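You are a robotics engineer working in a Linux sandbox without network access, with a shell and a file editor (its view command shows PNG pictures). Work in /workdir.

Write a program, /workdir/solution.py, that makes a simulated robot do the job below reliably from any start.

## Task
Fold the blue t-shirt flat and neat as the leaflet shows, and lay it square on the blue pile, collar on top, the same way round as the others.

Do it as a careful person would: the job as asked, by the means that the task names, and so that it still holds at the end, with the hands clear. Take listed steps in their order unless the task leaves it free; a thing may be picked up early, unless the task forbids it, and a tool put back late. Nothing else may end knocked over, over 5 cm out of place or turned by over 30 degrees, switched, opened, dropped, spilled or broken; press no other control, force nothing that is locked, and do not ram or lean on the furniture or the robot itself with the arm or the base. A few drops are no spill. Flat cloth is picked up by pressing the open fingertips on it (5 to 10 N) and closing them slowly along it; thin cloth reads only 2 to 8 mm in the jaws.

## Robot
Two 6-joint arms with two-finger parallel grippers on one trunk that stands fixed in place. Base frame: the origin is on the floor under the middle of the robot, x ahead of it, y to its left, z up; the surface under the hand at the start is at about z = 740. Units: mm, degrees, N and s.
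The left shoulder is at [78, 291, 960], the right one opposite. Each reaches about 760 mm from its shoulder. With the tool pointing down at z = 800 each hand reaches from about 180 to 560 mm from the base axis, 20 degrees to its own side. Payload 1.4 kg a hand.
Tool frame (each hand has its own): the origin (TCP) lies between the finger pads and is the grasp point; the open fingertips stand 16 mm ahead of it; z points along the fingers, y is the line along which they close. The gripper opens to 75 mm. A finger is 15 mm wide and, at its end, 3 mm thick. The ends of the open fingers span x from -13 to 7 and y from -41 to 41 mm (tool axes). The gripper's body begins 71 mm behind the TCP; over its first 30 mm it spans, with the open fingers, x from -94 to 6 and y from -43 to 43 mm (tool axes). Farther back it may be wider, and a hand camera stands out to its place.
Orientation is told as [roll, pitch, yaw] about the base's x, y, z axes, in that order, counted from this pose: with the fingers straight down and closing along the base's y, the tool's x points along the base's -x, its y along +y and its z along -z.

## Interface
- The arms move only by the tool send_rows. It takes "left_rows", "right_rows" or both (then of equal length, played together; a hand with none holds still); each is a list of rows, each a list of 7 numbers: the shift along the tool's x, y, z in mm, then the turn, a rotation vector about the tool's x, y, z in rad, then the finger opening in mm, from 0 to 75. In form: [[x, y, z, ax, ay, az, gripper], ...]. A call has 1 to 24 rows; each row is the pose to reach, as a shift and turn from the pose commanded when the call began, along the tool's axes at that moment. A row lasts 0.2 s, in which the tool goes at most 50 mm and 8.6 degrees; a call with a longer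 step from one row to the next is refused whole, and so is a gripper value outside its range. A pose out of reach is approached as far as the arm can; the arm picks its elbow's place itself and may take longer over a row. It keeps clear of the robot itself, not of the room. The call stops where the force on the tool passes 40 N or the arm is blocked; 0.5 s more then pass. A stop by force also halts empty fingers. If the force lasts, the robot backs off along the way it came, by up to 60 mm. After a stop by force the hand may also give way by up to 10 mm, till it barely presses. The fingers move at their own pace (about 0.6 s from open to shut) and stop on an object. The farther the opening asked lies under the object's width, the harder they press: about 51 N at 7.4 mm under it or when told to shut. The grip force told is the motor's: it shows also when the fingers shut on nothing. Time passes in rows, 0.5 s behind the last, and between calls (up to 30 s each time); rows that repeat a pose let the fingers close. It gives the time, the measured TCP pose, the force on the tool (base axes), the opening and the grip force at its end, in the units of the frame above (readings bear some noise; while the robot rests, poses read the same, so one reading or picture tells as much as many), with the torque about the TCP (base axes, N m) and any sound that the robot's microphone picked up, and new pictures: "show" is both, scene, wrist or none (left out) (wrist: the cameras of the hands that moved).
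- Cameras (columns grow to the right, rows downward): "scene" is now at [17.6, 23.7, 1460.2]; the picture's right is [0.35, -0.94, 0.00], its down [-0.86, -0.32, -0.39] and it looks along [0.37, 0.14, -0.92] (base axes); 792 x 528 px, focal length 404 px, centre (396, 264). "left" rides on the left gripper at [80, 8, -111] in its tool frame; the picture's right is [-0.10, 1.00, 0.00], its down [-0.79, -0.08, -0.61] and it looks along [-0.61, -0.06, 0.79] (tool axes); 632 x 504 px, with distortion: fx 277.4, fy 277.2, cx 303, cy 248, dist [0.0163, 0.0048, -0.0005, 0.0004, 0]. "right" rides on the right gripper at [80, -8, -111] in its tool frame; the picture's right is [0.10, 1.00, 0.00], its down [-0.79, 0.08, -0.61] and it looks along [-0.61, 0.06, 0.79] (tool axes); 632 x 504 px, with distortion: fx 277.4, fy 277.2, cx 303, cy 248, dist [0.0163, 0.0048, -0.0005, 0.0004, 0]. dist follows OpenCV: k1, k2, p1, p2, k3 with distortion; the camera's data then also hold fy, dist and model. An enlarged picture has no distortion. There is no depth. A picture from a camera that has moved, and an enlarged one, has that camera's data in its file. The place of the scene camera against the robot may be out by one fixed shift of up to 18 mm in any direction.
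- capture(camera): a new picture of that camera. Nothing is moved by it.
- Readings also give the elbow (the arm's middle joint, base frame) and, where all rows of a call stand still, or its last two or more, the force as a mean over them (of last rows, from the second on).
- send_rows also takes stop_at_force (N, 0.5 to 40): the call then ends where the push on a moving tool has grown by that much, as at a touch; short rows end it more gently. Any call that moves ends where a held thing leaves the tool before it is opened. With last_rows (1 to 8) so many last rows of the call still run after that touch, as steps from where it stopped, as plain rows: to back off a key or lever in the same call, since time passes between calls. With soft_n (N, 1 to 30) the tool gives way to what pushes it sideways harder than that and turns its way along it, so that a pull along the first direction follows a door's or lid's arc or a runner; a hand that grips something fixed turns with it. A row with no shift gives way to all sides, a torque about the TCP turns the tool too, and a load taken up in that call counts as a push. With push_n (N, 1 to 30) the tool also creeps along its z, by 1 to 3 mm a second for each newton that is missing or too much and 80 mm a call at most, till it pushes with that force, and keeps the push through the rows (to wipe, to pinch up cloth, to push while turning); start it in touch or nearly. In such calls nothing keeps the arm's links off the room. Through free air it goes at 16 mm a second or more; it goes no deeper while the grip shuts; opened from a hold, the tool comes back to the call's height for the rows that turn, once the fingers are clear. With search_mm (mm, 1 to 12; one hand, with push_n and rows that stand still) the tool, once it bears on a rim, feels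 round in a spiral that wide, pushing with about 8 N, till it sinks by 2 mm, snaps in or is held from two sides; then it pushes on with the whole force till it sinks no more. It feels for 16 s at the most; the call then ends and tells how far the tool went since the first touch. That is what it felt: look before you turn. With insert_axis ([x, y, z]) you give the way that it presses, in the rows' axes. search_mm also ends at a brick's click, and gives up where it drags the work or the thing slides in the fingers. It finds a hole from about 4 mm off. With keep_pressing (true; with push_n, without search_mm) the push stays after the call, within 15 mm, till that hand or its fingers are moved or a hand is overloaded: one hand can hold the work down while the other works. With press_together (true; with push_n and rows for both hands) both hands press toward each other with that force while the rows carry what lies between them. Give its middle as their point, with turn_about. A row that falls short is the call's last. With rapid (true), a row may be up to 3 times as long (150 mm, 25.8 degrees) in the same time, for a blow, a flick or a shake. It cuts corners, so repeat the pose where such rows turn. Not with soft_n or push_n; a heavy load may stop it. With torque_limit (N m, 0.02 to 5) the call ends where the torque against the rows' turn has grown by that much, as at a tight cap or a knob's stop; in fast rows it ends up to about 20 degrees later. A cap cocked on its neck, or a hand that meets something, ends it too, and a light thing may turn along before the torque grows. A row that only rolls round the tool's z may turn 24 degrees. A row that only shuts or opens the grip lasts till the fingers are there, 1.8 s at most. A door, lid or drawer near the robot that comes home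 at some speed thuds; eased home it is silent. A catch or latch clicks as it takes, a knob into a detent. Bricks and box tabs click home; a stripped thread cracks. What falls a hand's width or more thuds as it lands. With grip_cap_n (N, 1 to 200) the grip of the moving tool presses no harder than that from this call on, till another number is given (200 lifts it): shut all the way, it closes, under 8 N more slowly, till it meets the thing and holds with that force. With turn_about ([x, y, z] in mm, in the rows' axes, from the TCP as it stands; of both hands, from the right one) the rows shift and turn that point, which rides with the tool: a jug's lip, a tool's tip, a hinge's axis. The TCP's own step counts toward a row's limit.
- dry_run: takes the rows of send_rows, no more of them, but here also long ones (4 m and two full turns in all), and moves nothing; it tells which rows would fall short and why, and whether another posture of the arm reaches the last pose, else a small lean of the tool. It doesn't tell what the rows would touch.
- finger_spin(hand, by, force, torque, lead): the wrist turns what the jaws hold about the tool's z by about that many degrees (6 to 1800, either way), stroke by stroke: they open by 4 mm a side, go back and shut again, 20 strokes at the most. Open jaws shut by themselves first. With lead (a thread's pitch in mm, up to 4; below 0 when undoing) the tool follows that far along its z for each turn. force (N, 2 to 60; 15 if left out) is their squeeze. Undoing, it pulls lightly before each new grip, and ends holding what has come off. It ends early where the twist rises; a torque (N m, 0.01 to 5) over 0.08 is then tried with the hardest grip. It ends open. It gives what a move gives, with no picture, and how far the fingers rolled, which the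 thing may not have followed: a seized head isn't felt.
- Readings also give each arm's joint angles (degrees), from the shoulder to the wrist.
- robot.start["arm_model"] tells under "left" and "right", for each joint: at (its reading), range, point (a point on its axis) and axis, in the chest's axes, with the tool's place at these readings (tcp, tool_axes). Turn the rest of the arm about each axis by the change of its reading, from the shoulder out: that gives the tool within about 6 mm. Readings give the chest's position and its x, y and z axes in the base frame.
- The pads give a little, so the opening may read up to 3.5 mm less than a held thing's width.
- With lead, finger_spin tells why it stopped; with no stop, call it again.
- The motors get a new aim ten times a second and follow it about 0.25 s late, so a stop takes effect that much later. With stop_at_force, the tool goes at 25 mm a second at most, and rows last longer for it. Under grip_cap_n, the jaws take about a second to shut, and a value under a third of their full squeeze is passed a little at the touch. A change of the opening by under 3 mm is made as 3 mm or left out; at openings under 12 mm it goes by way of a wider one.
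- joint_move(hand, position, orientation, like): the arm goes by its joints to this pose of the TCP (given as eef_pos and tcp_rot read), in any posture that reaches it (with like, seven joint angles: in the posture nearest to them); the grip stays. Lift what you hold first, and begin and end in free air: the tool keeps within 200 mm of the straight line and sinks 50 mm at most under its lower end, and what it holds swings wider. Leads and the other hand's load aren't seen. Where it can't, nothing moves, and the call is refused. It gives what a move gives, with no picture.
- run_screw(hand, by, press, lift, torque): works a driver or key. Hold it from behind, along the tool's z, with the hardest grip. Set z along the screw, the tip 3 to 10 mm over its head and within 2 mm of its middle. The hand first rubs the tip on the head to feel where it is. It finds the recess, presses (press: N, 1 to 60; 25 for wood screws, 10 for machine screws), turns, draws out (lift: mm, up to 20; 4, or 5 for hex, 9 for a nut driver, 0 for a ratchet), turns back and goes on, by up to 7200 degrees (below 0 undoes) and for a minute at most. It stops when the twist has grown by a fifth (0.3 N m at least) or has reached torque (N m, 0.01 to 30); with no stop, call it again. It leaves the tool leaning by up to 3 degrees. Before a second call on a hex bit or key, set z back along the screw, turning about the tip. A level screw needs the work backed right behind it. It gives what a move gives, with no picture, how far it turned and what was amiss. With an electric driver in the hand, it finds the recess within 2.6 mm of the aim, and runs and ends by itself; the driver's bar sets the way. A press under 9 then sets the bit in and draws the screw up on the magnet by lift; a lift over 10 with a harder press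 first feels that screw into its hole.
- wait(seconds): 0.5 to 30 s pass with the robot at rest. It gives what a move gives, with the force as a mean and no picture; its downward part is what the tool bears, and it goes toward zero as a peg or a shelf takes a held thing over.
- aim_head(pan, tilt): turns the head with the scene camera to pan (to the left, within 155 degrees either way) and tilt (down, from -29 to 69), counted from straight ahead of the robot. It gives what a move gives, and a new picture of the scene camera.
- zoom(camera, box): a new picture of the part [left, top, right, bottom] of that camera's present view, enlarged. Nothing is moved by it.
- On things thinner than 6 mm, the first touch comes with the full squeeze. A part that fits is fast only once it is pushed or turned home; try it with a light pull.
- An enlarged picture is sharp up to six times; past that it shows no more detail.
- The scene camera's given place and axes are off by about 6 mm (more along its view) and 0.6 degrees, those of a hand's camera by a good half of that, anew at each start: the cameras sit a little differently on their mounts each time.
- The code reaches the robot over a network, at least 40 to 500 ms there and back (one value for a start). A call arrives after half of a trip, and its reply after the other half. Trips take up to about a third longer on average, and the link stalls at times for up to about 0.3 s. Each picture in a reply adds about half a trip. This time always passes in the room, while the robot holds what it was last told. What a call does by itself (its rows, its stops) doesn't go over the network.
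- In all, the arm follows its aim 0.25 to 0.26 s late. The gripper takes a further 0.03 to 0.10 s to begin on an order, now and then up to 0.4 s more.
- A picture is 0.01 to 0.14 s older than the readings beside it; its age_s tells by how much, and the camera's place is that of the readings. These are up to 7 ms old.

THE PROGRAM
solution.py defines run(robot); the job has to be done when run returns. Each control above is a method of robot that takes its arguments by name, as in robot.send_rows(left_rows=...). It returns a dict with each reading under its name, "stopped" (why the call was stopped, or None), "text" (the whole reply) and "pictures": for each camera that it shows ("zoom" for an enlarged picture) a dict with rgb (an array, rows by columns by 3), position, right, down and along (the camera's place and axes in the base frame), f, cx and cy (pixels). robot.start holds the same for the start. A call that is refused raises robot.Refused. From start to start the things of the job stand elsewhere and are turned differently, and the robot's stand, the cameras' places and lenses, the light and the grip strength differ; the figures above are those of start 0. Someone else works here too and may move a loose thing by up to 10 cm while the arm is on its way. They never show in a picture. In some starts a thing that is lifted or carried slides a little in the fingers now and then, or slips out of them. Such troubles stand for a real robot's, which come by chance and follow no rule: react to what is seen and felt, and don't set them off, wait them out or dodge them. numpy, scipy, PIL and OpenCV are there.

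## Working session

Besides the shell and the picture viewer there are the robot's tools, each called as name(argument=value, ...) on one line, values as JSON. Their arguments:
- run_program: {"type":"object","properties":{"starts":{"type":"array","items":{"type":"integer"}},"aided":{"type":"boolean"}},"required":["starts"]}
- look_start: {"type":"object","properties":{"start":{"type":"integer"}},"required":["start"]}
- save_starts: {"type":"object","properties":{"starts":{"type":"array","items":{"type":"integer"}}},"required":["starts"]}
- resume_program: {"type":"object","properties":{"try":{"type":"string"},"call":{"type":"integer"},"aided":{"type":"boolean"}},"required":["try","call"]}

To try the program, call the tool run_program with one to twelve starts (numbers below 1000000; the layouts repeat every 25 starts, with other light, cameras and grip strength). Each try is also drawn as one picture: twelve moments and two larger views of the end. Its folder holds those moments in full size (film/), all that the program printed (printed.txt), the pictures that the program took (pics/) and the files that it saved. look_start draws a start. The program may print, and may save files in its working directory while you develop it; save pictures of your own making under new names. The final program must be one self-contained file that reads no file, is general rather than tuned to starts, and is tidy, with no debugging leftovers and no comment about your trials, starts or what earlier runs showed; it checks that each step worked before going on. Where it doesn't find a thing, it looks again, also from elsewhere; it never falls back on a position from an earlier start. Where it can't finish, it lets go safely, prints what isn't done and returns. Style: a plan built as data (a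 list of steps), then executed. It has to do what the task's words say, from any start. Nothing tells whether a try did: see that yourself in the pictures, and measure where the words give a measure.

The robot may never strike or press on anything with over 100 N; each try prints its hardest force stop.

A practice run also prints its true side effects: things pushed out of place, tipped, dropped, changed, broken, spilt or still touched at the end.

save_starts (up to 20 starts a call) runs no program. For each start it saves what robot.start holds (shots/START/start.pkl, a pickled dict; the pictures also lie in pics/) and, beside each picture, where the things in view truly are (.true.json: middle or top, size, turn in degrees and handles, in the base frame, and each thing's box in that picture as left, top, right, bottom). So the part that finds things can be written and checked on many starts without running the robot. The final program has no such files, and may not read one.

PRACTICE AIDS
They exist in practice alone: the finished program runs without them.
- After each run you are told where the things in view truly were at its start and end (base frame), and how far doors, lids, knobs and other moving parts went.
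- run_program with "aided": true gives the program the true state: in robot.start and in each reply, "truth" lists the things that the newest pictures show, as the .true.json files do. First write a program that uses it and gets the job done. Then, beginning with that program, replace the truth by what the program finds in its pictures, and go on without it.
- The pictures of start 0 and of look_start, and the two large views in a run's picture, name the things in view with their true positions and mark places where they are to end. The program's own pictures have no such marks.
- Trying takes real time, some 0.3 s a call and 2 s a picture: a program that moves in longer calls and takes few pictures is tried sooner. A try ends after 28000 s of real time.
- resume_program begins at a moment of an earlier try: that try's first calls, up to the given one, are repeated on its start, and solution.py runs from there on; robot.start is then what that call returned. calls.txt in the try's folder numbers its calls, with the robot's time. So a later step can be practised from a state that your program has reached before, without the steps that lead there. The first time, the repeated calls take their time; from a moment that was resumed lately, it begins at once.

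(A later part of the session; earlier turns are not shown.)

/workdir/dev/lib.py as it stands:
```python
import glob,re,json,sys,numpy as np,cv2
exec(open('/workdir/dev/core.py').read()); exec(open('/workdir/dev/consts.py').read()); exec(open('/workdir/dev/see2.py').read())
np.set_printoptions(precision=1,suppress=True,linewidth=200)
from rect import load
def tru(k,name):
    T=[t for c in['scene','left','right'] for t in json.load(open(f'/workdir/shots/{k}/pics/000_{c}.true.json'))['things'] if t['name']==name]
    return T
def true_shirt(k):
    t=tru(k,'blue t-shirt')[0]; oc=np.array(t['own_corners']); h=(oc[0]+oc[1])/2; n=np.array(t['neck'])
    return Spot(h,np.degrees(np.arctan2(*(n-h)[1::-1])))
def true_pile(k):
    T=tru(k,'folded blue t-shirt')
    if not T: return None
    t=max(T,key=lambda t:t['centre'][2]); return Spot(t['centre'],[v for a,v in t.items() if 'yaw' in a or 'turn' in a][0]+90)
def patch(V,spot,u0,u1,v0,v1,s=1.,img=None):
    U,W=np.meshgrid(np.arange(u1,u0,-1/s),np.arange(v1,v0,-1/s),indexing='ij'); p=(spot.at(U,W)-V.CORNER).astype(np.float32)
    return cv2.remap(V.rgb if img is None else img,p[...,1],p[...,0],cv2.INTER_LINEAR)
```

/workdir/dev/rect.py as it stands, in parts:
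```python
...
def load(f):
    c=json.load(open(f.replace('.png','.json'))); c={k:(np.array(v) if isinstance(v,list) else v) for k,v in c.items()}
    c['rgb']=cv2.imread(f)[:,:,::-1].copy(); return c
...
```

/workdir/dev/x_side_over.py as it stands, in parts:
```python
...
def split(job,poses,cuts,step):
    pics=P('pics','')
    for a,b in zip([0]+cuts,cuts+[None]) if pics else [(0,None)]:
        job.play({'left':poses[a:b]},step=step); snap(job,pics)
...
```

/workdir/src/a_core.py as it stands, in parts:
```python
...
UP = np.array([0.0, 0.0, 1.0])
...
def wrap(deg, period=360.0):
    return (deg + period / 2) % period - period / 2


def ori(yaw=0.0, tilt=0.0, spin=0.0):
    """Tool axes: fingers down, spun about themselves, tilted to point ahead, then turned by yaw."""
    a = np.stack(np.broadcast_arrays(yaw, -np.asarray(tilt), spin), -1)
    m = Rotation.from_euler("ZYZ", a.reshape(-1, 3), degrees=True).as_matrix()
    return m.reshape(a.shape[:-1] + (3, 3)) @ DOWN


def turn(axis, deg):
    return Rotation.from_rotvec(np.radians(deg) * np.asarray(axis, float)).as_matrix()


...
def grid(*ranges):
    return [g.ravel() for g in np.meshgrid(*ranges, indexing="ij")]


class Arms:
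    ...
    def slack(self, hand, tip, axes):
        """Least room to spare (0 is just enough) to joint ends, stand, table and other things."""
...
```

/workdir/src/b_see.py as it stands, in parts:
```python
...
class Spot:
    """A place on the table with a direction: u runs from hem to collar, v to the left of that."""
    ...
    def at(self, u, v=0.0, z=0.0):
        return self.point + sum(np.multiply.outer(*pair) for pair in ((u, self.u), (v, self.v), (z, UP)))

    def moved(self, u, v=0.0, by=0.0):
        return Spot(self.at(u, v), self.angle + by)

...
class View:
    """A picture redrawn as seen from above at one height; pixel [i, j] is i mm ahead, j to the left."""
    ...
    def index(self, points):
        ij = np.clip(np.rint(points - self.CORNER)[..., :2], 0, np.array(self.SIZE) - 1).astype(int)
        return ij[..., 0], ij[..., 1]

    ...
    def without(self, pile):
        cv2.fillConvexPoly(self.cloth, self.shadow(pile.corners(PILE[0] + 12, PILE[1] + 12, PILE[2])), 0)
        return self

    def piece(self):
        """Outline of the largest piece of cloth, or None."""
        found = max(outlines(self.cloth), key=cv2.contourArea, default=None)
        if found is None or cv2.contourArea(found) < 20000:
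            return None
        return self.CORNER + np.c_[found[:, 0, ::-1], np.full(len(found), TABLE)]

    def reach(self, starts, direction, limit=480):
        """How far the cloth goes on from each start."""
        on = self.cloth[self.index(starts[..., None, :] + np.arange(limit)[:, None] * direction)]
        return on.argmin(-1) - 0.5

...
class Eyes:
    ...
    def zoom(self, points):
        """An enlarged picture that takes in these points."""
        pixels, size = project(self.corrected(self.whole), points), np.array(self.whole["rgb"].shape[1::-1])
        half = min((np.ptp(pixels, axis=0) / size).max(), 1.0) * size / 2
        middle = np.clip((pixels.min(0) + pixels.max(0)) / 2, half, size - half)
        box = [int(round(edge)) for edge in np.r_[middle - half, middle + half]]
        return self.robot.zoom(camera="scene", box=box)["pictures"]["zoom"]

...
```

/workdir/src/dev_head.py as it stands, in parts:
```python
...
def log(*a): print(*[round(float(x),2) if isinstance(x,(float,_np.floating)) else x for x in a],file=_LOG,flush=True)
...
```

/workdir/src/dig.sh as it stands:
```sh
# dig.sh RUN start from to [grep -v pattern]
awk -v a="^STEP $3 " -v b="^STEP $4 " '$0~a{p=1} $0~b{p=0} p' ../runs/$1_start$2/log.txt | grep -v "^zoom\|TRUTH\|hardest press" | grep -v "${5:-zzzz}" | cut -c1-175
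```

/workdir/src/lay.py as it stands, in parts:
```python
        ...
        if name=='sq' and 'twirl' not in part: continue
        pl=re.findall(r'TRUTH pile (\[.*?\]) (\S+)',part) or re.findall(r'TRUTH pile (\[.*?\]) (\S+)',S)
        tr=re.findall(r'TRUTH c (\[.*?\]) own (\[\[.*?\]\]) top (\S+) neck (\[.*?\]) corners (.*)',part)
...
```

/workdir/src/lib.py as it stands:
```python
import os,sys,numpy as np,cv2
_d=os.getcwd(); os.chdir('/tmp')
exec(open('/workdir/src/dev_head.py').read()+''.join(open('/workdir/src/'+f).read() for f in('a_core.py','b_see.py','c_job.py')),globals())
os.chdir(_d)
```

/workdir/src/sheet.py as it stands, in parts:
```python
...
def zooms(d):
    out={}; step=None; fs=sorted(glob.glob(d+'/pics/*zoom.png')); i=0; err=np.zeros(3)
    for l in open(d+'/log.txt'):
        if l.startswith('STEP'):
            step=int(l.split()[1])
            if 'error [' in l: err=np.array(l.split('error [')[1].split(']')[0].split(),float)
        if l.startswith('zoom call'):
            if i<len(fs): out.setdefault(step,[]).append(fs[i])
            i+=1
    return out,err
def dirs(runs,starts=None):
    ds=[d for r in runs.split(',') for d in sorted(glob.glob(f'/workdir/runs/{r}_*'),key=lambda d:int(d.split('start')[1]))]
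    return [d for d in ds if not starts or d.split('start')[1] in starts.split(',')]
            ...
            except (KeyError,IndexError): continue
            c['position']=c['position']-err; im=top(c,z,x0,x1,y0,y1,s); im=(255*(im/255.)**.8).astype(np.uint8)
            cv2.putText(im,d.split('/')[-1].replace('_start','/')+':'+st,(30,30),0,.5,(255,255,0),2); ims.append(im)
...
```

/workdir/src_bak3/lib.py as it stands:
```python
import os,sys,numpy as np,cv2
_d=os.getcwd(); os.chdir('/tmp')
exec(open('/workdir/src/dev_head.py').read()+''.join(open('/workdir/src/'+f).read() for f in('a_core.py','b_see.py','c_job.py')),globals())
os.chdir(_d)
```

View /workdir/pics/m.png

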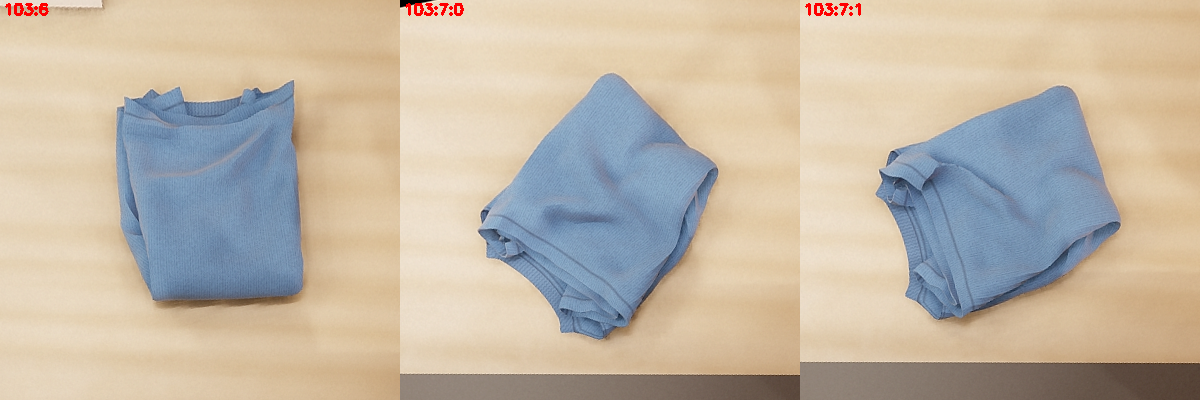

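```bash
cd /workdir/src && cat > /tmp/t3.py <<'E'
import sys; sys.path.insert(0,'/workdir/src')
from lib import *
from sheet import dirs,load
import glob,re
res=[]
for d in dirs('034,036,037,038,040'):
    if not os.path.exists(d+'/log.txt'): continue
    fs=sorted(glob.glob(d+'/pics/*zoom.png')); L=open(d+'/log.txt').read().split('\n'); i=len(fs)-sum(l.startswith('zoom call') for l in L); err=np.zeros(3)
    for k,l in enumerate(L):
        if l.startswith('STEP') and 'error [' in l: err=np.array(l.split('error [')[1].split(']')[0].split(),float)
        if l.startswith('zoom call'):
            f=fs[i]; i+=1
            pk=[x for x in L[k+1:k+5] if x.startswith('packet Spot')]; tr=[x for x in L[k+1:k+4] if 'TRUTH c' in x]
            if not pk or not tr: continue
            c=np.array(eval(tr[0].split('TRUTH c ')[1].split(' own')[0])); n=np.array(eval(tr[0].split('neck ')[1].split(' corners')[0]))
            true=np.degrees(np.arctan2(*(n-c)[1::-1])); cam=load(f); cam['position']=cam['position']-err
            v=View(cam,20); pl=[x for x in L[k+1:k+5] if 'TRUTH pile' in x]
            if pl: v.without(Spot(eval(pl[0].split('pile ')[1].split(']')[0]+']'),float(pl[0].split(']')[1].split()[0])))
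            p=v.piece(); m,_,a=cv2.minAreaRect(p[:,:2].astype(np.float32))
            g=np.log(v.rgb[...,2].astype(np.float32)+10); lines=np.maximum(cv2.GaussianBlur(g,(0,0),3)-cv2.GaussianBlur(g,(0,0),1.2)-0.012,0)*cv2.erode(v.cloth,np.ones((13,13)))
            sc=[]
            for q in range(4):
                s=Spot(m,a+90*q); sc.append(1000*lines[v.index(s.at(*grid(np.arange(50,115,1.),np.arange(-55,56,2.))))].mean())
            b=int(np.argmax(sc)); o=sorted(sc)
            res.append((o[-1]/max(o[-2],1e-3),round(wrap(a+90*b-true)),d.split('/')[-1],f[-12:-9],np.round(o,1)))
print(len(res),'wrong',[r for r in res if abs(r[1])>35])
for r in sorted(res,key=lambda r:r[0])[:8]: print(r)
E
python3 /tmp/t3.py
```

```text
42 wrong [(1.7712972, -95, '037_start100', '066', array([0.1, 2.7, 2.9, 5.1], dtype=float32)), (1.0114219, -93, '037_start107', '091', array([4.2, 4.7, 9.4, 9.6], dtype=float32)), (1.114716, 87, '037_start107', '102', array([ 1.4,  5.9, 16.3, 18.1], dtype=float32)), (1.942414, 95, '037_start108', '133', array([0.5, 0.6, 3.9, 7.6], dtype=float32)), (1.8247589, -90, '037_start112', '068', array([1.9, 3.9, 4.9, 8.9], dtype=float32)), (1.0638976, 90, '040_start103', '113', array([0. , 0.1, 2.6, 2.8], dtype=float32)), (1.1094124, -85, '040_start108', '115', array([0.1, 0.2, 4.2, 4.7], dtype=float32))]
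(1.0114219, -93, '037_start107', '091', array([4.2, 4.7, 9.4, 9.6], dtype=float32))
(1.0638976, 90, '040_start103', '113', array([0. , 0.1, 2.6, 2.8], dtype=float32))
(1.0699855, 1, '040_start107', '103', array([0.2, 1.5, 7.4, 7.9], dtype=float32))
(1.1074055, -10, '037_start115', '134', array([ 1.8,  2.1, 11.2, 12.4], dtype=float32))
(1.1094124, -85, '040_start108', '115', array([0.1, 0.2, 4.2, 4.7], dtype=float32))
(1.114716, 87, '037_start107', '102', array([ 1.4,  5.9, 16.3, 18.1], dtype=float32))
(1.2793694, 5, '037_start104', '082', array([2.3, 2.7, 6.6, 8.5], dtype=float32))
(1.2851813, 5, '040_start102', '102', array([0. , 0.5, 2.2, 2.9], dtype=float32))
```

```bash
cd /workdir/src && python3 - <<'E'
s=open('/tmp/t3.py').read()
a=s.index("            g=np.log"); b=s.index("            b=int(np.argmax")
s=s[:a]+"""            sc=[]; across=np.arange(-70,71,2.)
            for q in range(4):
                s=Spot(m,a+90*q); r=v.reach(s.at(0,across),s.u); sc.append(np.std(r-np.polyval(np.polyfit(across,r,2),across)))
"""+s[b:]
open('/tmp/t3b.py','w').write(s)
E
python3 /tmp/t3b.py
```

```text
42 wrong [(1.1284877319014597, -93, '037_start107', '091', array([0.5, 1.8, 4.4, 4.9])), (1.379410167749134, -93, '037_start107', '102', array([0.5, 1.2, 4.2, 5.7])), (1.4908281046830105, 170, '037_start115', '123', array([0.6, 2. , 4.6, 6.9])), (1.48798012728154, 170, '037_start115', '134', array([0.6, 2. , 4.6, 6.8])), (1.9822610481916025, -175, '040_start102', '102', array([0.6, 0.7, 2.9, 5.8])), (1.7257992964394158, -176, '040_start102', '112', array([0.7, 0.9, 4.5, 7.7])), (1.4858655626936466, -178, '040_start103', '128', array([1.4, 2. , 3.7, 5.5]))]
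(1.0220780854971439, 3, '040_start103', '138', array([1.2, 1.2, 3.4, 3.5]))
(1.1284877319014597, -93, '037_start107', '091', array([0.5, 1.8, 4.4, 4.9]))
(1.379410167749134, -93, '037_start107', '102', array([0.5, 1.2, 4.2, 5.7]))
(1.390274861260208, 0, '040_start103', '113', array([0.8, 1.3, 3. , 4.1]))
(1.4148610801159966, 3, '037_start122', '086', array([0.4, 0.7, 2.9, 4.2]))
(1.4858655626936466, -178, '040_start103', '128', array([1.4, 2. , 3.7, 5.5]))
(1.48798012728154, 170, '037_start115', '134', array([0.6, 2. , 4.6, 6.8]))
(1.4908281046830105, 170, '037_start115', '123', array([0.6, 2. , 4.6, 6.9]))
```

```bash
cd /workdir/src && python3 - <<'E'
s=open('/tmp/t3.py').read()
a=s.index("            sc=[]"); b=s.index("            b=int(np.argmax")
s=s[:a]+"""            sc=[]; across=np.arange(-70,71,2.)
            for q in range(4):
                s=Spot(m,a+90*q); r=v.reach(s.at(0,across),s.u); sc.append(np.std(r-np.polyval(np.polyfit(across,r,2),across))*(0.5+1000*lines[v.index(s.at(*grid(np.arange(50,115,1.),across[8:-8])))].mean()))
"""+s[b:]
open('/tmp/t3b.py','w').write(s)
E
python3 /tmp/t3b.py
```

```text
42 wrong [(1.1402995338835007, -93, '037_start107', '091', array([ 2.2,  8.9, 43.3, 49.4]))]
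(1.1402995338835007, -93, '037_start107', '091', array([ 2.2,  8.9, 43.3, 49.4]))
(1.7695605606078266, -3, '037_start107', '102', array([ 2.3,  9.8, 36.7, 65. ]))
(2.0315471205108997, 0, '037_start112', '068', array([ 0.8,  4. ,  6.3, 12.8]))
(2.2861929778764565, 1, '040_start107', '103', array([ 0.8,  1.1,  9.8, 22.4]))
(2.464109756232442, -5, '037_start100', '066', array([0.5, 1.7, 3.1, 7.7]))
(2.47541092581313, -10, '037_start115', '134', array([ 1.6, 16.1, 24. , 59.3]))
(3.021294518523981, -10, '037_start115', '123', array([ 1.7, 16.9, 20.6, 62.4]))
(3.07352821416809, 0, '040_start103', '113', array([ 0.5,  1.6,  4.3, 13.1]))
```

```bash
cd /workdir/src && grep -h "^slide\|^home" ../runs/040_*/log.txt | sed 's/Spot//g' | cut -c1-150; cat > /tmp/t4.py <<'E'
import sys; sys.path.insert(0,'/workdir/src')
from lib import *
class A(Arms):
    def __init__(s): s.obstacles={}
a=A()
for x,ang in ((420,-16),(440,-16),(460,-16),(480,-24),(500,-24),(500,0)):
    f=Spot((x,175),ang).moved(0,0,90).moved(-95-6-48)
    print(x,ang,'left',*[f"{l}/{r}:{float(a.slack('left',np.array([f.point,f.point+110*UP]),turn(f.u,r)@ori(f.angle,l,180))[0].min()):.0f}" for l in (0,10,20) for r in (0,-5,5,10)])
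    print('      right',*[f"{l}/{s}:"+'/'.join(f"{float(a.slack('right',f.at(u),ori(f.angle,l,s))[0]):.0f}" for u in (0,100,150,200)) for l in (20,30,40,50) for s in (180,)])
E
python3 /tmp/t4.py
```

```text
slide ((348.1,442.0),-20.5) ((312.9,175.0),4.0) side -90 skew 0.74 offset -24.08 lean 0 spin 180 roll 0 room 46
slide ((295.4,175.3),0.5) ((348.1,442.0),-20.5) side 90 skew -1.18 offset 21.36 lean 20 spin 180 roll 0 room 16
slide ((370.4,426.1),-23.8) ((328.2,175.0),4.0) side -90 skew 0.36 offset -28.04 lean 0 spin 180 roll 0 room 46
slide ((339.6,180.3),9.4) ((370.4,426.1),-23.8) side 90 skew 0.06 offset 33.61 lean 10 spin 180 roll 0 room 21
slide ((350.1,448.3),1.6) ((361.0,175.0),2.0) side -90 skew 0.47 offset -1.12 lean 0 spin 180 roll 0 room 46
slide ((360.0,180.0),2.1) ((350.1,448.3),1.6) side 90 skew 0.26 offset -0.0 lean 10 spin 180 roll 0 room 26
home [ 0.5 -5.3] 3.91
slide ((516.1,468.3),29.1) ((525.3,175.0),-20.0) side -90 skew -2.76 offset 46.66 lean -30 spin 180 roll 5 room 19
slide ((531.6,164.3),-22.9) ((516.1,468.3),29.1) side 90 skew -0.18 offset -42.69 lean 0 spin 0 roll -10 room 15
home [60.2 27.2] -33.82
slide ((555.4,521.3),-4.7) ((516.1,468.3),29.1) side -180 skew 41.19 offset -37.0 lean 0 spin 0 roll -15 room -254
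slide ((460.6,485.3),30.0) ((505.4,175.0),-12.0) side -90 skew -0.78 offset 34.97 lean -10 spin 180 roll 0 room 19
slide ((503.2,178.6),-16.2) ((460.6,485.3),30.0) side 90 skew 0.97 offset -39.07 lean 10 spin 0 roll -5 room 19
home [ 0.2 12.4] 4.51
slide ((370.0,428.0),-11.2) ((352.4,175.0),2.0) side -90 skew 0.62 offset -14.11 lean 0 spin 180 roll 0 room 46
slide ((347.0,177.6),2.2) ((370.0,428.0),-11.2) side 90 skew -0.76 offset 14.64 lean 10 spin 180 roll 0 room 35
home [ 4.1 -3.7] -0.38
slide ((394.4,413.8),-6.1) ((383.1,175.0),0.0) side -90 skew 0.32 offset -6.94 lean 0 spin 180 roll 0 room 46
slide ((381.4,183.0),0.4) ((394.4,413.8),-6.1) side 90 skew -0.37 offset 7.65 lean 10 spin 180 roll 0 room 25
home [-5.6 -5. ] 2.81
slide ((355.2,311.8),12.8) ((375.1,175.0),2.0) side -90 skew 0.87 offset 18.17 lean 0 spin 180 roll 0 room 46
slide ((381.4,178.2),4.1) ((355.2,311.8),12.8) side 90 skew 2.62 offset -20.33 lean 0 spin 180 roll 0 room 41
home [-3.7  3.8] 3.89
slide ((450.8,443.6),25.6) ((490.4,175.0),-8.0) side -90 skew -0.42 offset 31.8 lean 0 spin 180 roll 0 room 45
slide ((491.0,180.7),-9.6) ((450.8,443.6),25.6) side 90 skew 0.7 offset -34.46 lean 0 spin 0 roll 0 room 13
home [-6.4 28.9] 7.56
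slide ((432.6,466.9),33.2) ((450.8,443.6),25.6) side -90 skew 8.66 offset 49.9 lean 10 spin 180 roll 0 room 19
home [-5.4 28.6] 7.25
slide ((433.6,467.1),32.9) ((450.8,443.6),25.6) side -90 skew 7.03 offset 50.96 lean 10 spin 180 roll 0 room 18
home [-5.6 30. ] 9.1
420 -16 left 0/0:46 0/-5:43 0/5:41 0/10:16 10/0:41 10/-5:38 10/5:18 10/10:-8 20/0:14 20/-5:32 20/5:-10 20/10:-40
      right 20/180:-94/-115/-123/-129 30/180:-93/-116/-124/-131 40/180:-97/-120/-129/-135 50/180:-105/-128/-136/-143
440 -16 left 0/0:46 0/-5:43 0/5:31 0/10:3 10/0:34 10/-5:38 10/5:7 10/10:-25 20/0:5 20/-5:30 20/5:-24 20/10:-69
      right 20/180:-88/-110/-118/-125 30/180:-88/-111/-120/-127 40/180:-92/-116/-124/-131 50/180:-100/-124/-132/-139
460 -16 left 0/0:46 0/-5:43 0/5:19 0/10:-16 10/0:24 10/-5:38 10/5:-8 10/10:-58 20/0:-7 20/-5:22 20/5:-57 20/10:-67
      right 20/180:-83/-105/-113/-120 30/180:-83/-107/-115/-122 40/180:-87/-111/-120/-127 50/180:-96/-120/-128/-135
480 -24 left 0/0:46 0/-5:43 0/5:26 0/10:-7 10/0:40 10/-5:38 10/5:11 10/10:-24 20/0:22 20/-5:32 20/5:-8 20/10:-63
      right 20/180:-114/-130/-136/-141 30/180:-115/-132/-138/-143 40/180:-118/-136/-142/-147 50/180:-126/-142/-148/-153
500 -24 left 0/0:44 0/-5:43 0/5:12 0/10:-34 10/0:30 10/-5:38 10/5:-4 10/10:-55 20/0:11 20/-5:32 20/5:-29 20/10:-61
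      right 20/180:-109/-126/-132/-137 30/180:-110/-127/-134/-139 40/180:-114/-131/-138/-143 50/180:-122/-139/-145/-150
500 0 left 0/0:-63 0/-5:-28 0/5:-98 0/10:-132 10/0:-109 10/-5:-77 10/5:-141 10/10:-172 20/0:-155 20/-5:-127 20/5:-183 20/10:-211
      right 20/180:-10/-39/-55/-120 30/180:-7/-39/-52/-68 40/180:-7/-43/-57/-69 50/180:-26/-52/-67/-80
```

```bash
cd /workdir/src && bash dig.sh 040 102 9 10 | grep -v "130\. " | tail -n 32 | cut -c1-200; python3 - <<'E'
import json,glob
t=json.load(open('/workdir/shots/2/pics/000_scene.true.json'))
print([ (o['name'],o.get('centre')) for o in (t if isinstance(t,list) else t['things'])])
E
```

```text
  t=203.1 l aim [429.1 -45.8 751.3] err [-0.6 -0.5  1.9] ori [-82.  20.  -8.] F [1.0, -0.2, 6.8] gap 43.7
  t=203.1 r aim [ 445.  -146.3  754.2] err [-0.6  0.6  1.6] ori [90. 29. 10.] F [0.6, -0.4, 1.2] gap 44.0
  t=204.0 r aim [ 445.  -146.3  751.5] err [-0.7  0.5  1.7] ori [90. 29. 10.] F [0.0, -0.5, 1.8] gap 44.0
  t=204.9 r aim [ 445.  -146.3  748.7] err [-0.9  0.4  2.4] ori [90. 29. 10.] F [0.0, -0.7, 3.1] gap 44.0
  t=205.8 r aim [ 445.  -146.3  747.3] err [-0.5  0.4  2.7] ori [90. 29. 10.] F [-1.5, -0.3, 3.1] gap 44.0
  t=206.8 r aim [ 445.  -146.3  745.9] err [-1.1  1.2  3.7] ori [90. 29. 10.] F [0.3, -0.1, 4.3] gap 44.0
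  t=207.7 r aim [ 445.  -146.3  744.6] err [-1.5  1.7  3.8] ori [90. 29. 10.] F [1.8, -0.3, 7.0] gap 44.0
sighted left [  0. -13.   0.] 0.44 h 8.91
sighted right [6. 2. 0.] 0.38 h 2.86
  t=209.2 l aim [429.1 -45.8 773.3] err [-3.1 -1.2 -2. ] ori [-82.  20.  -9.] F [0.7, 0.3, -0.7] gap 25.1
  t=210.7 l aim [428.1 -41.8 761.4] err [-2.2 -0.8  0.7] ori [-81.  20.  -9.] F [-0.7, 0.0, 0.7] gap 44.0
  t=211.7 l aim [428.1 -41.8 758.1] err [-1.9 -0.8  0.2] ori [-81.  20.  -9.] F [-0.4, 0.3, 0.5] gap 44.0
  t=212.7 l aim [428.1 -41.8 754.7] err [-1.1 -0.6  1.2] ori [-81.  20.  -8.] F [-1.2, 0.9, 1.6] gap 44.0
  t=213.7 l aim [428.1 -41.8 751.4] err [-0.8 -0.6  2.4] ori [-81.  20.  -9.] F [-1.4, 2.5, 5.8] gap 44.0
  t=216.3 l aim [406.2 -43.8 748.3] err [ 7.7 -4.2  5.5] ori [-82.  21.  -7.] F [3.2, -0.3, 9.3] gap 7.8
  t=216.3 r aim [ 423.1 -148.3  741.5] err [4.4 4.7 7.7] ori [91. 30.  9.] F [3.8, -2.9, 14.3] gap 8.1
  t=221.8 l aim [420.9 223.4 982. ] err [-3.4 -1.1 -0.3] ori [-92.  19.  10.] F [-1.0, 0.0, -2.1] gap 7.8
  t=221.8 r aim [427.9 118.4 982. ] err [-1.9  2.3 -1.4] ori [ 96.  30. -11.] F [-2.1, -2.6, -0.3] gap 7.4
pile Spot((295.4,175.3),0.5) 0.87
  t=226.0 l aim [215.9 221.6 804. ] err [ 2.3 -3.   4.4] ori [-93.  20.  11.] F [-1.0, 1.8, 5.0] gap 7.8
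  t=226.0 r aim [222.9 116.6 804. ] err [1.9 4.4 2.6] ori [ 97.  30. -12.] F [0.8, -0.8, 2.3] gap 7.4
  t=226.9 l aim [215.9 221.6 804. ] err [ 2.1 -2.8  4.2] ori [-93.  20.  11.] F [0.6, 1.8, 4.8] gap 7.8
  t=226.9 r aim [222.9 116.6 804. ] err [1.9 4.5 2.5] ori [ 97.  30. -12.] F [1.4, -2.2, 1.5] gap 7.4
  t=228.9 l aim [213.9 220.5 808.9] err [0. 0. 0.] ori [-93.  19.  11.] F [-0.7, 1.9, 0.7] gap 29.8
  t=228.9 r aim [222.  118.2 806.1] err [0. 0. 0.] ori [ 96.  29. -12.] F [-0.1, -1.5, 0.0] gap 30.4
> stopped in row 4 (left hand): the arm was blocked (arm near the robot's body); the commanded pose is now the measured one
course left [0. 0. 0.] room 29
course right [15.  0.  0.] room 2
course left [0. 0. 0.] room 2
  t=230.4 l aim [213.9 220.5 863.9] err [-0.  -2.  -1.8] ori [-93.  19.  11.] F [0.3, 0.5, -1.2] gap 29.8
  t=230.4 r aim [222.  118.2 861.1] err [-0.6  1.1 -1. ] ori [ 98.  44. -15.] F [0.6, 1.8, 0.6] gap 30.4
on pile [-2.7 18.7] 22.62 0.79
[('blue t-shirt', [406.0, 14.0, 742.0]), ('folded blue t-shirt', [356.0, 450.0, 771.0]), ('folded blue t-shirt', [366.0, 453.0, 750.0])]
```

```bash
cd /workdir/src && python3 ws2.py 040 "107:-2,-1;112:-2,-1;117:-2,-1;120:-2,-1;122:-2,-1;113:-2,-1" raw
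```

```text
(no output)
```

View /workdir/pics/m.png

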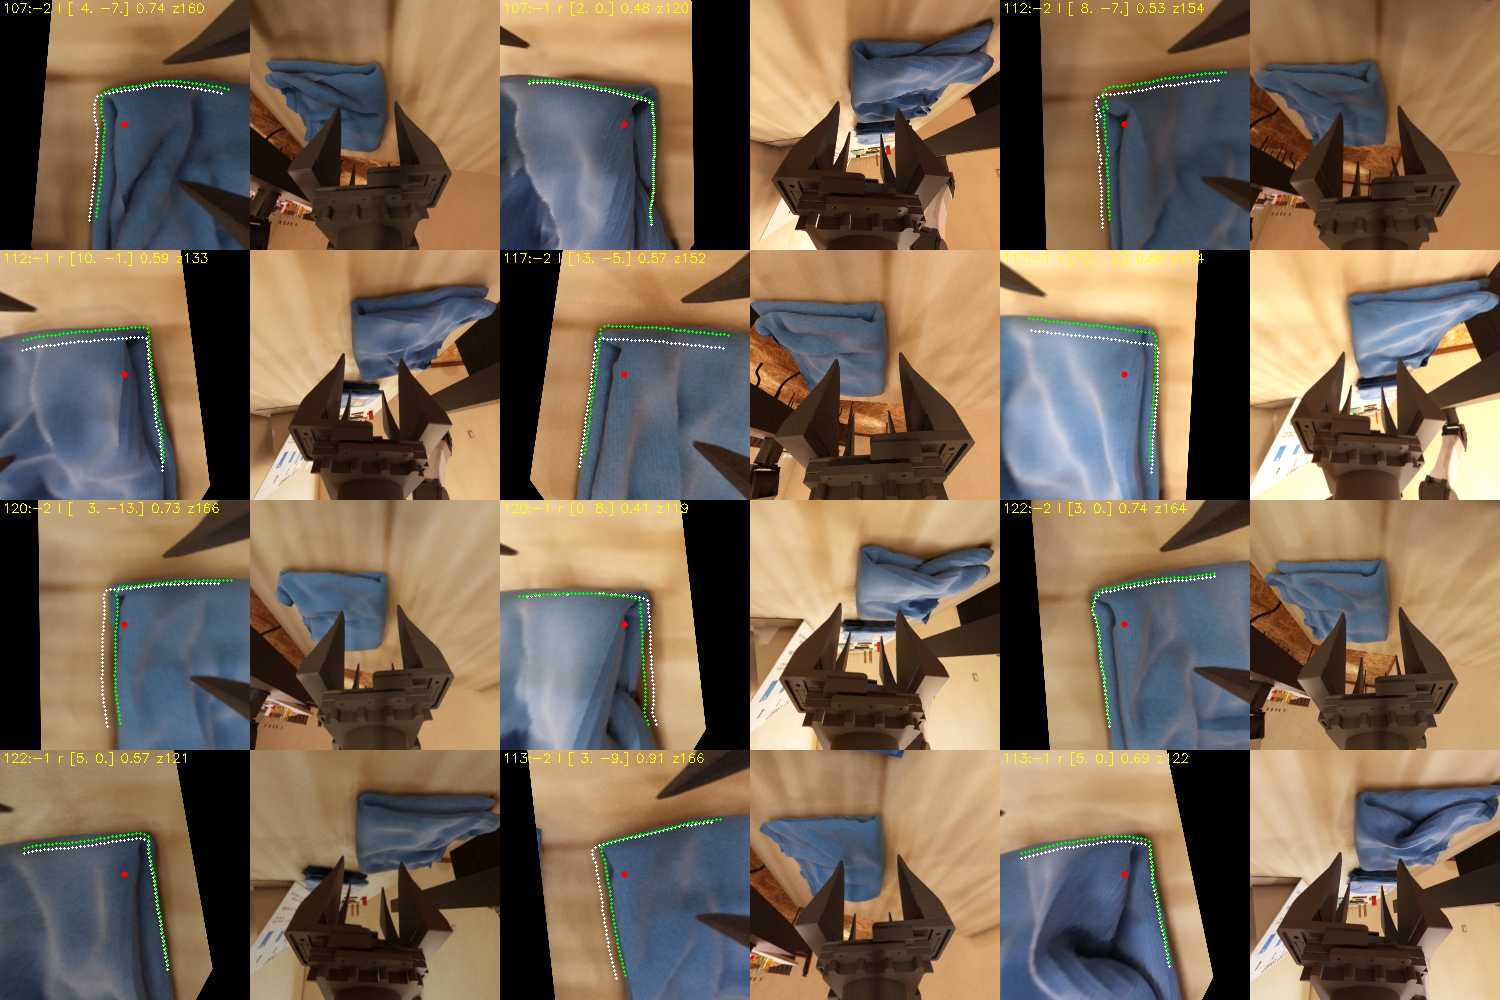

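```bash
cd /workdir/src && cat > lay.py <<'E'
"""lay.py RUN [starts]: laying errors against the truth"""
import sys,re
from sheet import *
np.set_printoptions(precision=0,suppress=True)
def spot(s): return np.array(re.findall(r'-?[\d.]+',s),float)
for d in dirs(sys.argv[1],sys.argv[2] if len(sys.argv)>2 else None):
    L=open(d+'/log.txt').read()
    if 'STEP 9' not in L or 'on pile' not in L: continue
    pre,S=L.split('STEP 9'); part=S.split('STEP 10')[0]
    TR=r'TRUTH c (\[.*?\]) own (\[\[.*?\]\]) top (\S+) neck (\[.*?\]) corners (.*)'; TP=r'TRUTH pile (\[.*?\]) (\S+)'
    ln=re.findall(r'^packet (\S+) length (\S+) \[(.*)\]',pre,re.M); pl=re.findall(TP,part) or re.findall(TP,S); tr=re.findall(TR,part)
    o=np.array([spot(x)[:2] for x in re.findall(r'sighted \w+ (\[.*\])',part)[-2:]]); seen=re.findall(r'on pile (.*)',part)[-1:]
    out=[d.split('/')[-1].replace('_start','/')]
    if pl and tr:
        c=np.array(eval(pl[-1][0])); a=np.radians(float(pl[-1][1])); M=np.array([[np.cos(a),np.sin(a),0],[-np.sin(a),np.cos(a),0],[0,0,1]])
        f=lambda p:((np.array(eval(p))-c)@M.T).round().astype(int)
        t=tr[-1]; K=f(t[4])[:,:2]
        out+=['neck',f(t[3])[:2],'u',K[:,0].min(),'v',K[:,1].min(),K[:,1].max(),'top',t[2]]
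        sp=re.findall(r'^pile (\S+)',pre,re.M); tp=re.findall(TP,pre)
        if sp and tp: out+=['| pile err',(spot(sp[-1])-[*eval(tp[-1][0])[:2],float(tp[-1][1])]).round(),'moved',(c-eval(tp[-1][0]))[:2]]
        if ln:
            p=spot(ln[-1][0]); t0=re.findall(TR,pre)[-1]; u=np.array([np.cos(np.radians(p[2])),np.sin(np.radians(p[2]))])
            out+=['neck-fold',round((np.array(eval(t0[3]))[:2]-p[:2])@u+float(ln[-1][1])/2),'len',ln[-1][1]]
    print(*out,'| o',*o,'lean',*re.findall(r'abreast .*\] (\S+) room',part),'| seen',*seen)
E
python3 lay.py 038,039,040
```

```text
040/102 neck [84 37] u -105 v -89 104 top 830.0 | pile err [-7. -1.  0.] moved [0. 0.] neck-fold 196 len 218.0 | o [  0. -13.] [6. 2.] lean 10 | seen [-2.7 18.7] 22.62 0.79
040/103 neck [32 84] u -92 v -101 100 top 840.0 | pile err [ -4. -10.  -1.] moved [0. 0.] neck-fold 87 len 181.0 | o [18. 17.] [-5.  0.] lean 30 | seen [44.6  0.3] 43.28 0.54
040/107 neck [115  -2] u -102 v -115 97 top 819.0 | pile err [   7. -272.    1.] moved [  10. -272.] neck-fold 209 len 222.0 | o [ 4. -7.] [2. 0.] lean 30 | seen [12.9 -9.3] 2.74 0.85
040/108 neck [104 -25] u -115 v -113 84 top 821.0 | pile err [   4. -307.  -51.] moved [   9. -307.] neck-fold 204 len 219.0 | o [ 0. -7.] [ 7. -2.] lean 50 | seen [  4.3 -16.7] -4.53 0.78
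040/112 neck [117   8] u -99 v -102 107 top 818.0 | pile err [  35. -309.  -46.] moved [  40. -309.] neck-fold 200 len 217.0 | o [ 8. -7.] [10. -1.] lean 50 | seen [16.1 -5.1] 8.7 0.78
040/113 neck [103 -16] u -101 v -97 90 top 817.0 | pile err [-4. -2.  0.] moved [0. 0.] neck-fold 200 len 214.0 | o [ 3. -9.] [5. 0.] lean 20 | seen [ 6.9 -5.6] -2.9 0.82
040/117 neck [123  -1] u -88 v -110 99 top 817.0 | pile err [ -16. -230.    6.] moved [ -12. -232.] neck-fold 202 len 219.0 | o [13. -5.] [12.  2.] lean 30 | seen [23.1 -3.2] -0.9 0.85
040/120 neck [94 17] u -115 v -89 101 top 820.0 | pile err [  14. -138.   -8.] moved [  23. -135.] neck-fold 206 len 216.0 | o [  3. -13.] [0. 8.] lean 30 | seen [2.8 7.8] 6.39 0.79
040/122 neck [92 15] u -113 v -95 96 top 815.0 | pile err [  24. -267.  -34.] moved [  35. -266.] neck-fold 188 len 212.0 | o [3. 0.] [5. 0.] lean 50 | seen [-7.7 11.3] 6.25 0.8
```

```bash
cd /workdir/src && python3 - <<'E'
s=open('lay.py').read()
s=s.replace("""(spot(sp[-1])-[*eval(tp[-1][0])[:2],float(tp[-1][1])]).round(),'moved',(c-eval(tp[-1][0]))[:2]]""","""(spot(sp[-1])-[*c[:2],np.degrees(a)]).round(),'home err',(spot(sp[1])-[*eval(tp[0][0])[:2],float(tp[0][1])]).round()]""")
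open('lay.py','w').write(s)
E
python3 lay.py 040 107,108,112,113,117,120,122; grep -h "^STEP 2\|^scale" ../runs/040_start{107,108,112,113,117,120,122}/log.txt | cut -c1-140
```

```text
040/107 neck [115  -2] u -102 v -115 97 top 819.0 | pile err [-3.  0.  0.] home err [-50.  -5.   1.] neck-fold 209 len 222.0 | o [ 4. -7.] [2. 0.] lean 30 | seen [12.9 -9.3] 2.74 0.85
040/108 neck [104 -25] u -115 v -113 84 top 821.0 | pile err [-5.  0.  1.] home err [-54. -26.   1.] neck-fold 204 len 219.0 | o [ 0. -7.] [ 7. -2.] lean 50 | seen [  4.3 -16.7] -4.53 0.78
040/112 neck [117   8] u -99 v -102 107 top 818.0 | pile err [-5. -0. -0.] home err [-49. -27.   0.] neck-fold 200 len 217.0 | o [ 8. -7.] [10. -1.] lean 50 | seen [16.1 -5.1] 8.7 0.78
040/113 neck [103 -16] u -101 v -97 90 top 817.0 | pile err [-4. -2.  0.] home err [-51.   1.  -0.] neck-fold 200 len 214.0 | o [ 3. -9.] [5. 0.] lean 20 | seen [ 6.9 -5.6] -2.9 0.82
040/117 neck [123  -1] u -88 v -110 99 top 817.0 | pile err [-4.  2.  0.] home err [-50.   6.  -0.] neck-fold 202 len 219.0 | o [13. -5.] [12.  2.] lean 30 | seen [23.1 -3.2] -0.9 0.85
040/120 neck [94 17] u -115 v -89 101 top 820.0 | pile err [-9. -3.  2.] home err [-59. -15.   1.] neck-fold 206 len 216.0 | o [  3. -13.] [0. 8.] lean 30 | seen [2.8 7.8] 6.39 0.79
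040/122 neck [92 15] u -113 v -95 96 top 815.0 | pile err [-11.  -1.   1.] home err [-59. -24.  -0.] neck-fold 188 len 212.0 | o [3. 0.] [5. 0.] lean 50 | seen [-7.7 11.3] 6.25 0.8
scale 1.0 tips [array([14.2, -0.3,  0. ]), array([11.7, -3.8,  0. ])]
STEP 2 fold the first side and sleeve in call 6 t 9.5 layout 7 {} error [12.9 -2.   0. ]
scale 1.0 tips [array([  7.9, -16.3,   0. ]), array([-0.1, -8.8,  0. ])]
STEP 2 fold the first side and sleeve in call 7 t 10.7 layout 8 {} error [  3.9 -12.5   0. ]
scale 1.0 tips [array([17.7, -1.4,  0. ]), array([15.2, -4.7,  0. ])]
STEP 2 fold the first side and sleeve in call 6 t 11.0 layout 12 {} error [16.4 -3.1  0. ]
scale 0.99 tips [array([  8. , -14.6,   0. ]), array([  8.9, -14.9,   0. ])]
STEP 2 fold the first side and sleeve in call 6 t 10.3 layout 13 {} error [  8.4 -14.8  -7.3]
scale 0.98 tips [array([-7.1, 12.4,  0. ]), array([-8.1,  5.3,  0. ])]
STEP 2 fold the first side and sleeve in call 6 t 9.6 layout 17 {} error [ -7.6   8.9 -14.7]
scale 1.0 tips [array([-2.4,  3. ,  0. ]), array([ 5., -2.,  0.])]
STEP 2 fold the first side and sleeve in call 6 t 10.3 layout 20 {} error [1.3 0.5 3.6]
scale 0.99 tips [array([6.5, 9.9, 0. ]), array([ 5.6, 15.9,  0. ])]
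STEP 2 fold the first side and sleeve in call 6 t 9.3 layout 22 {} error [ 6.  12.9 -3.6]
```

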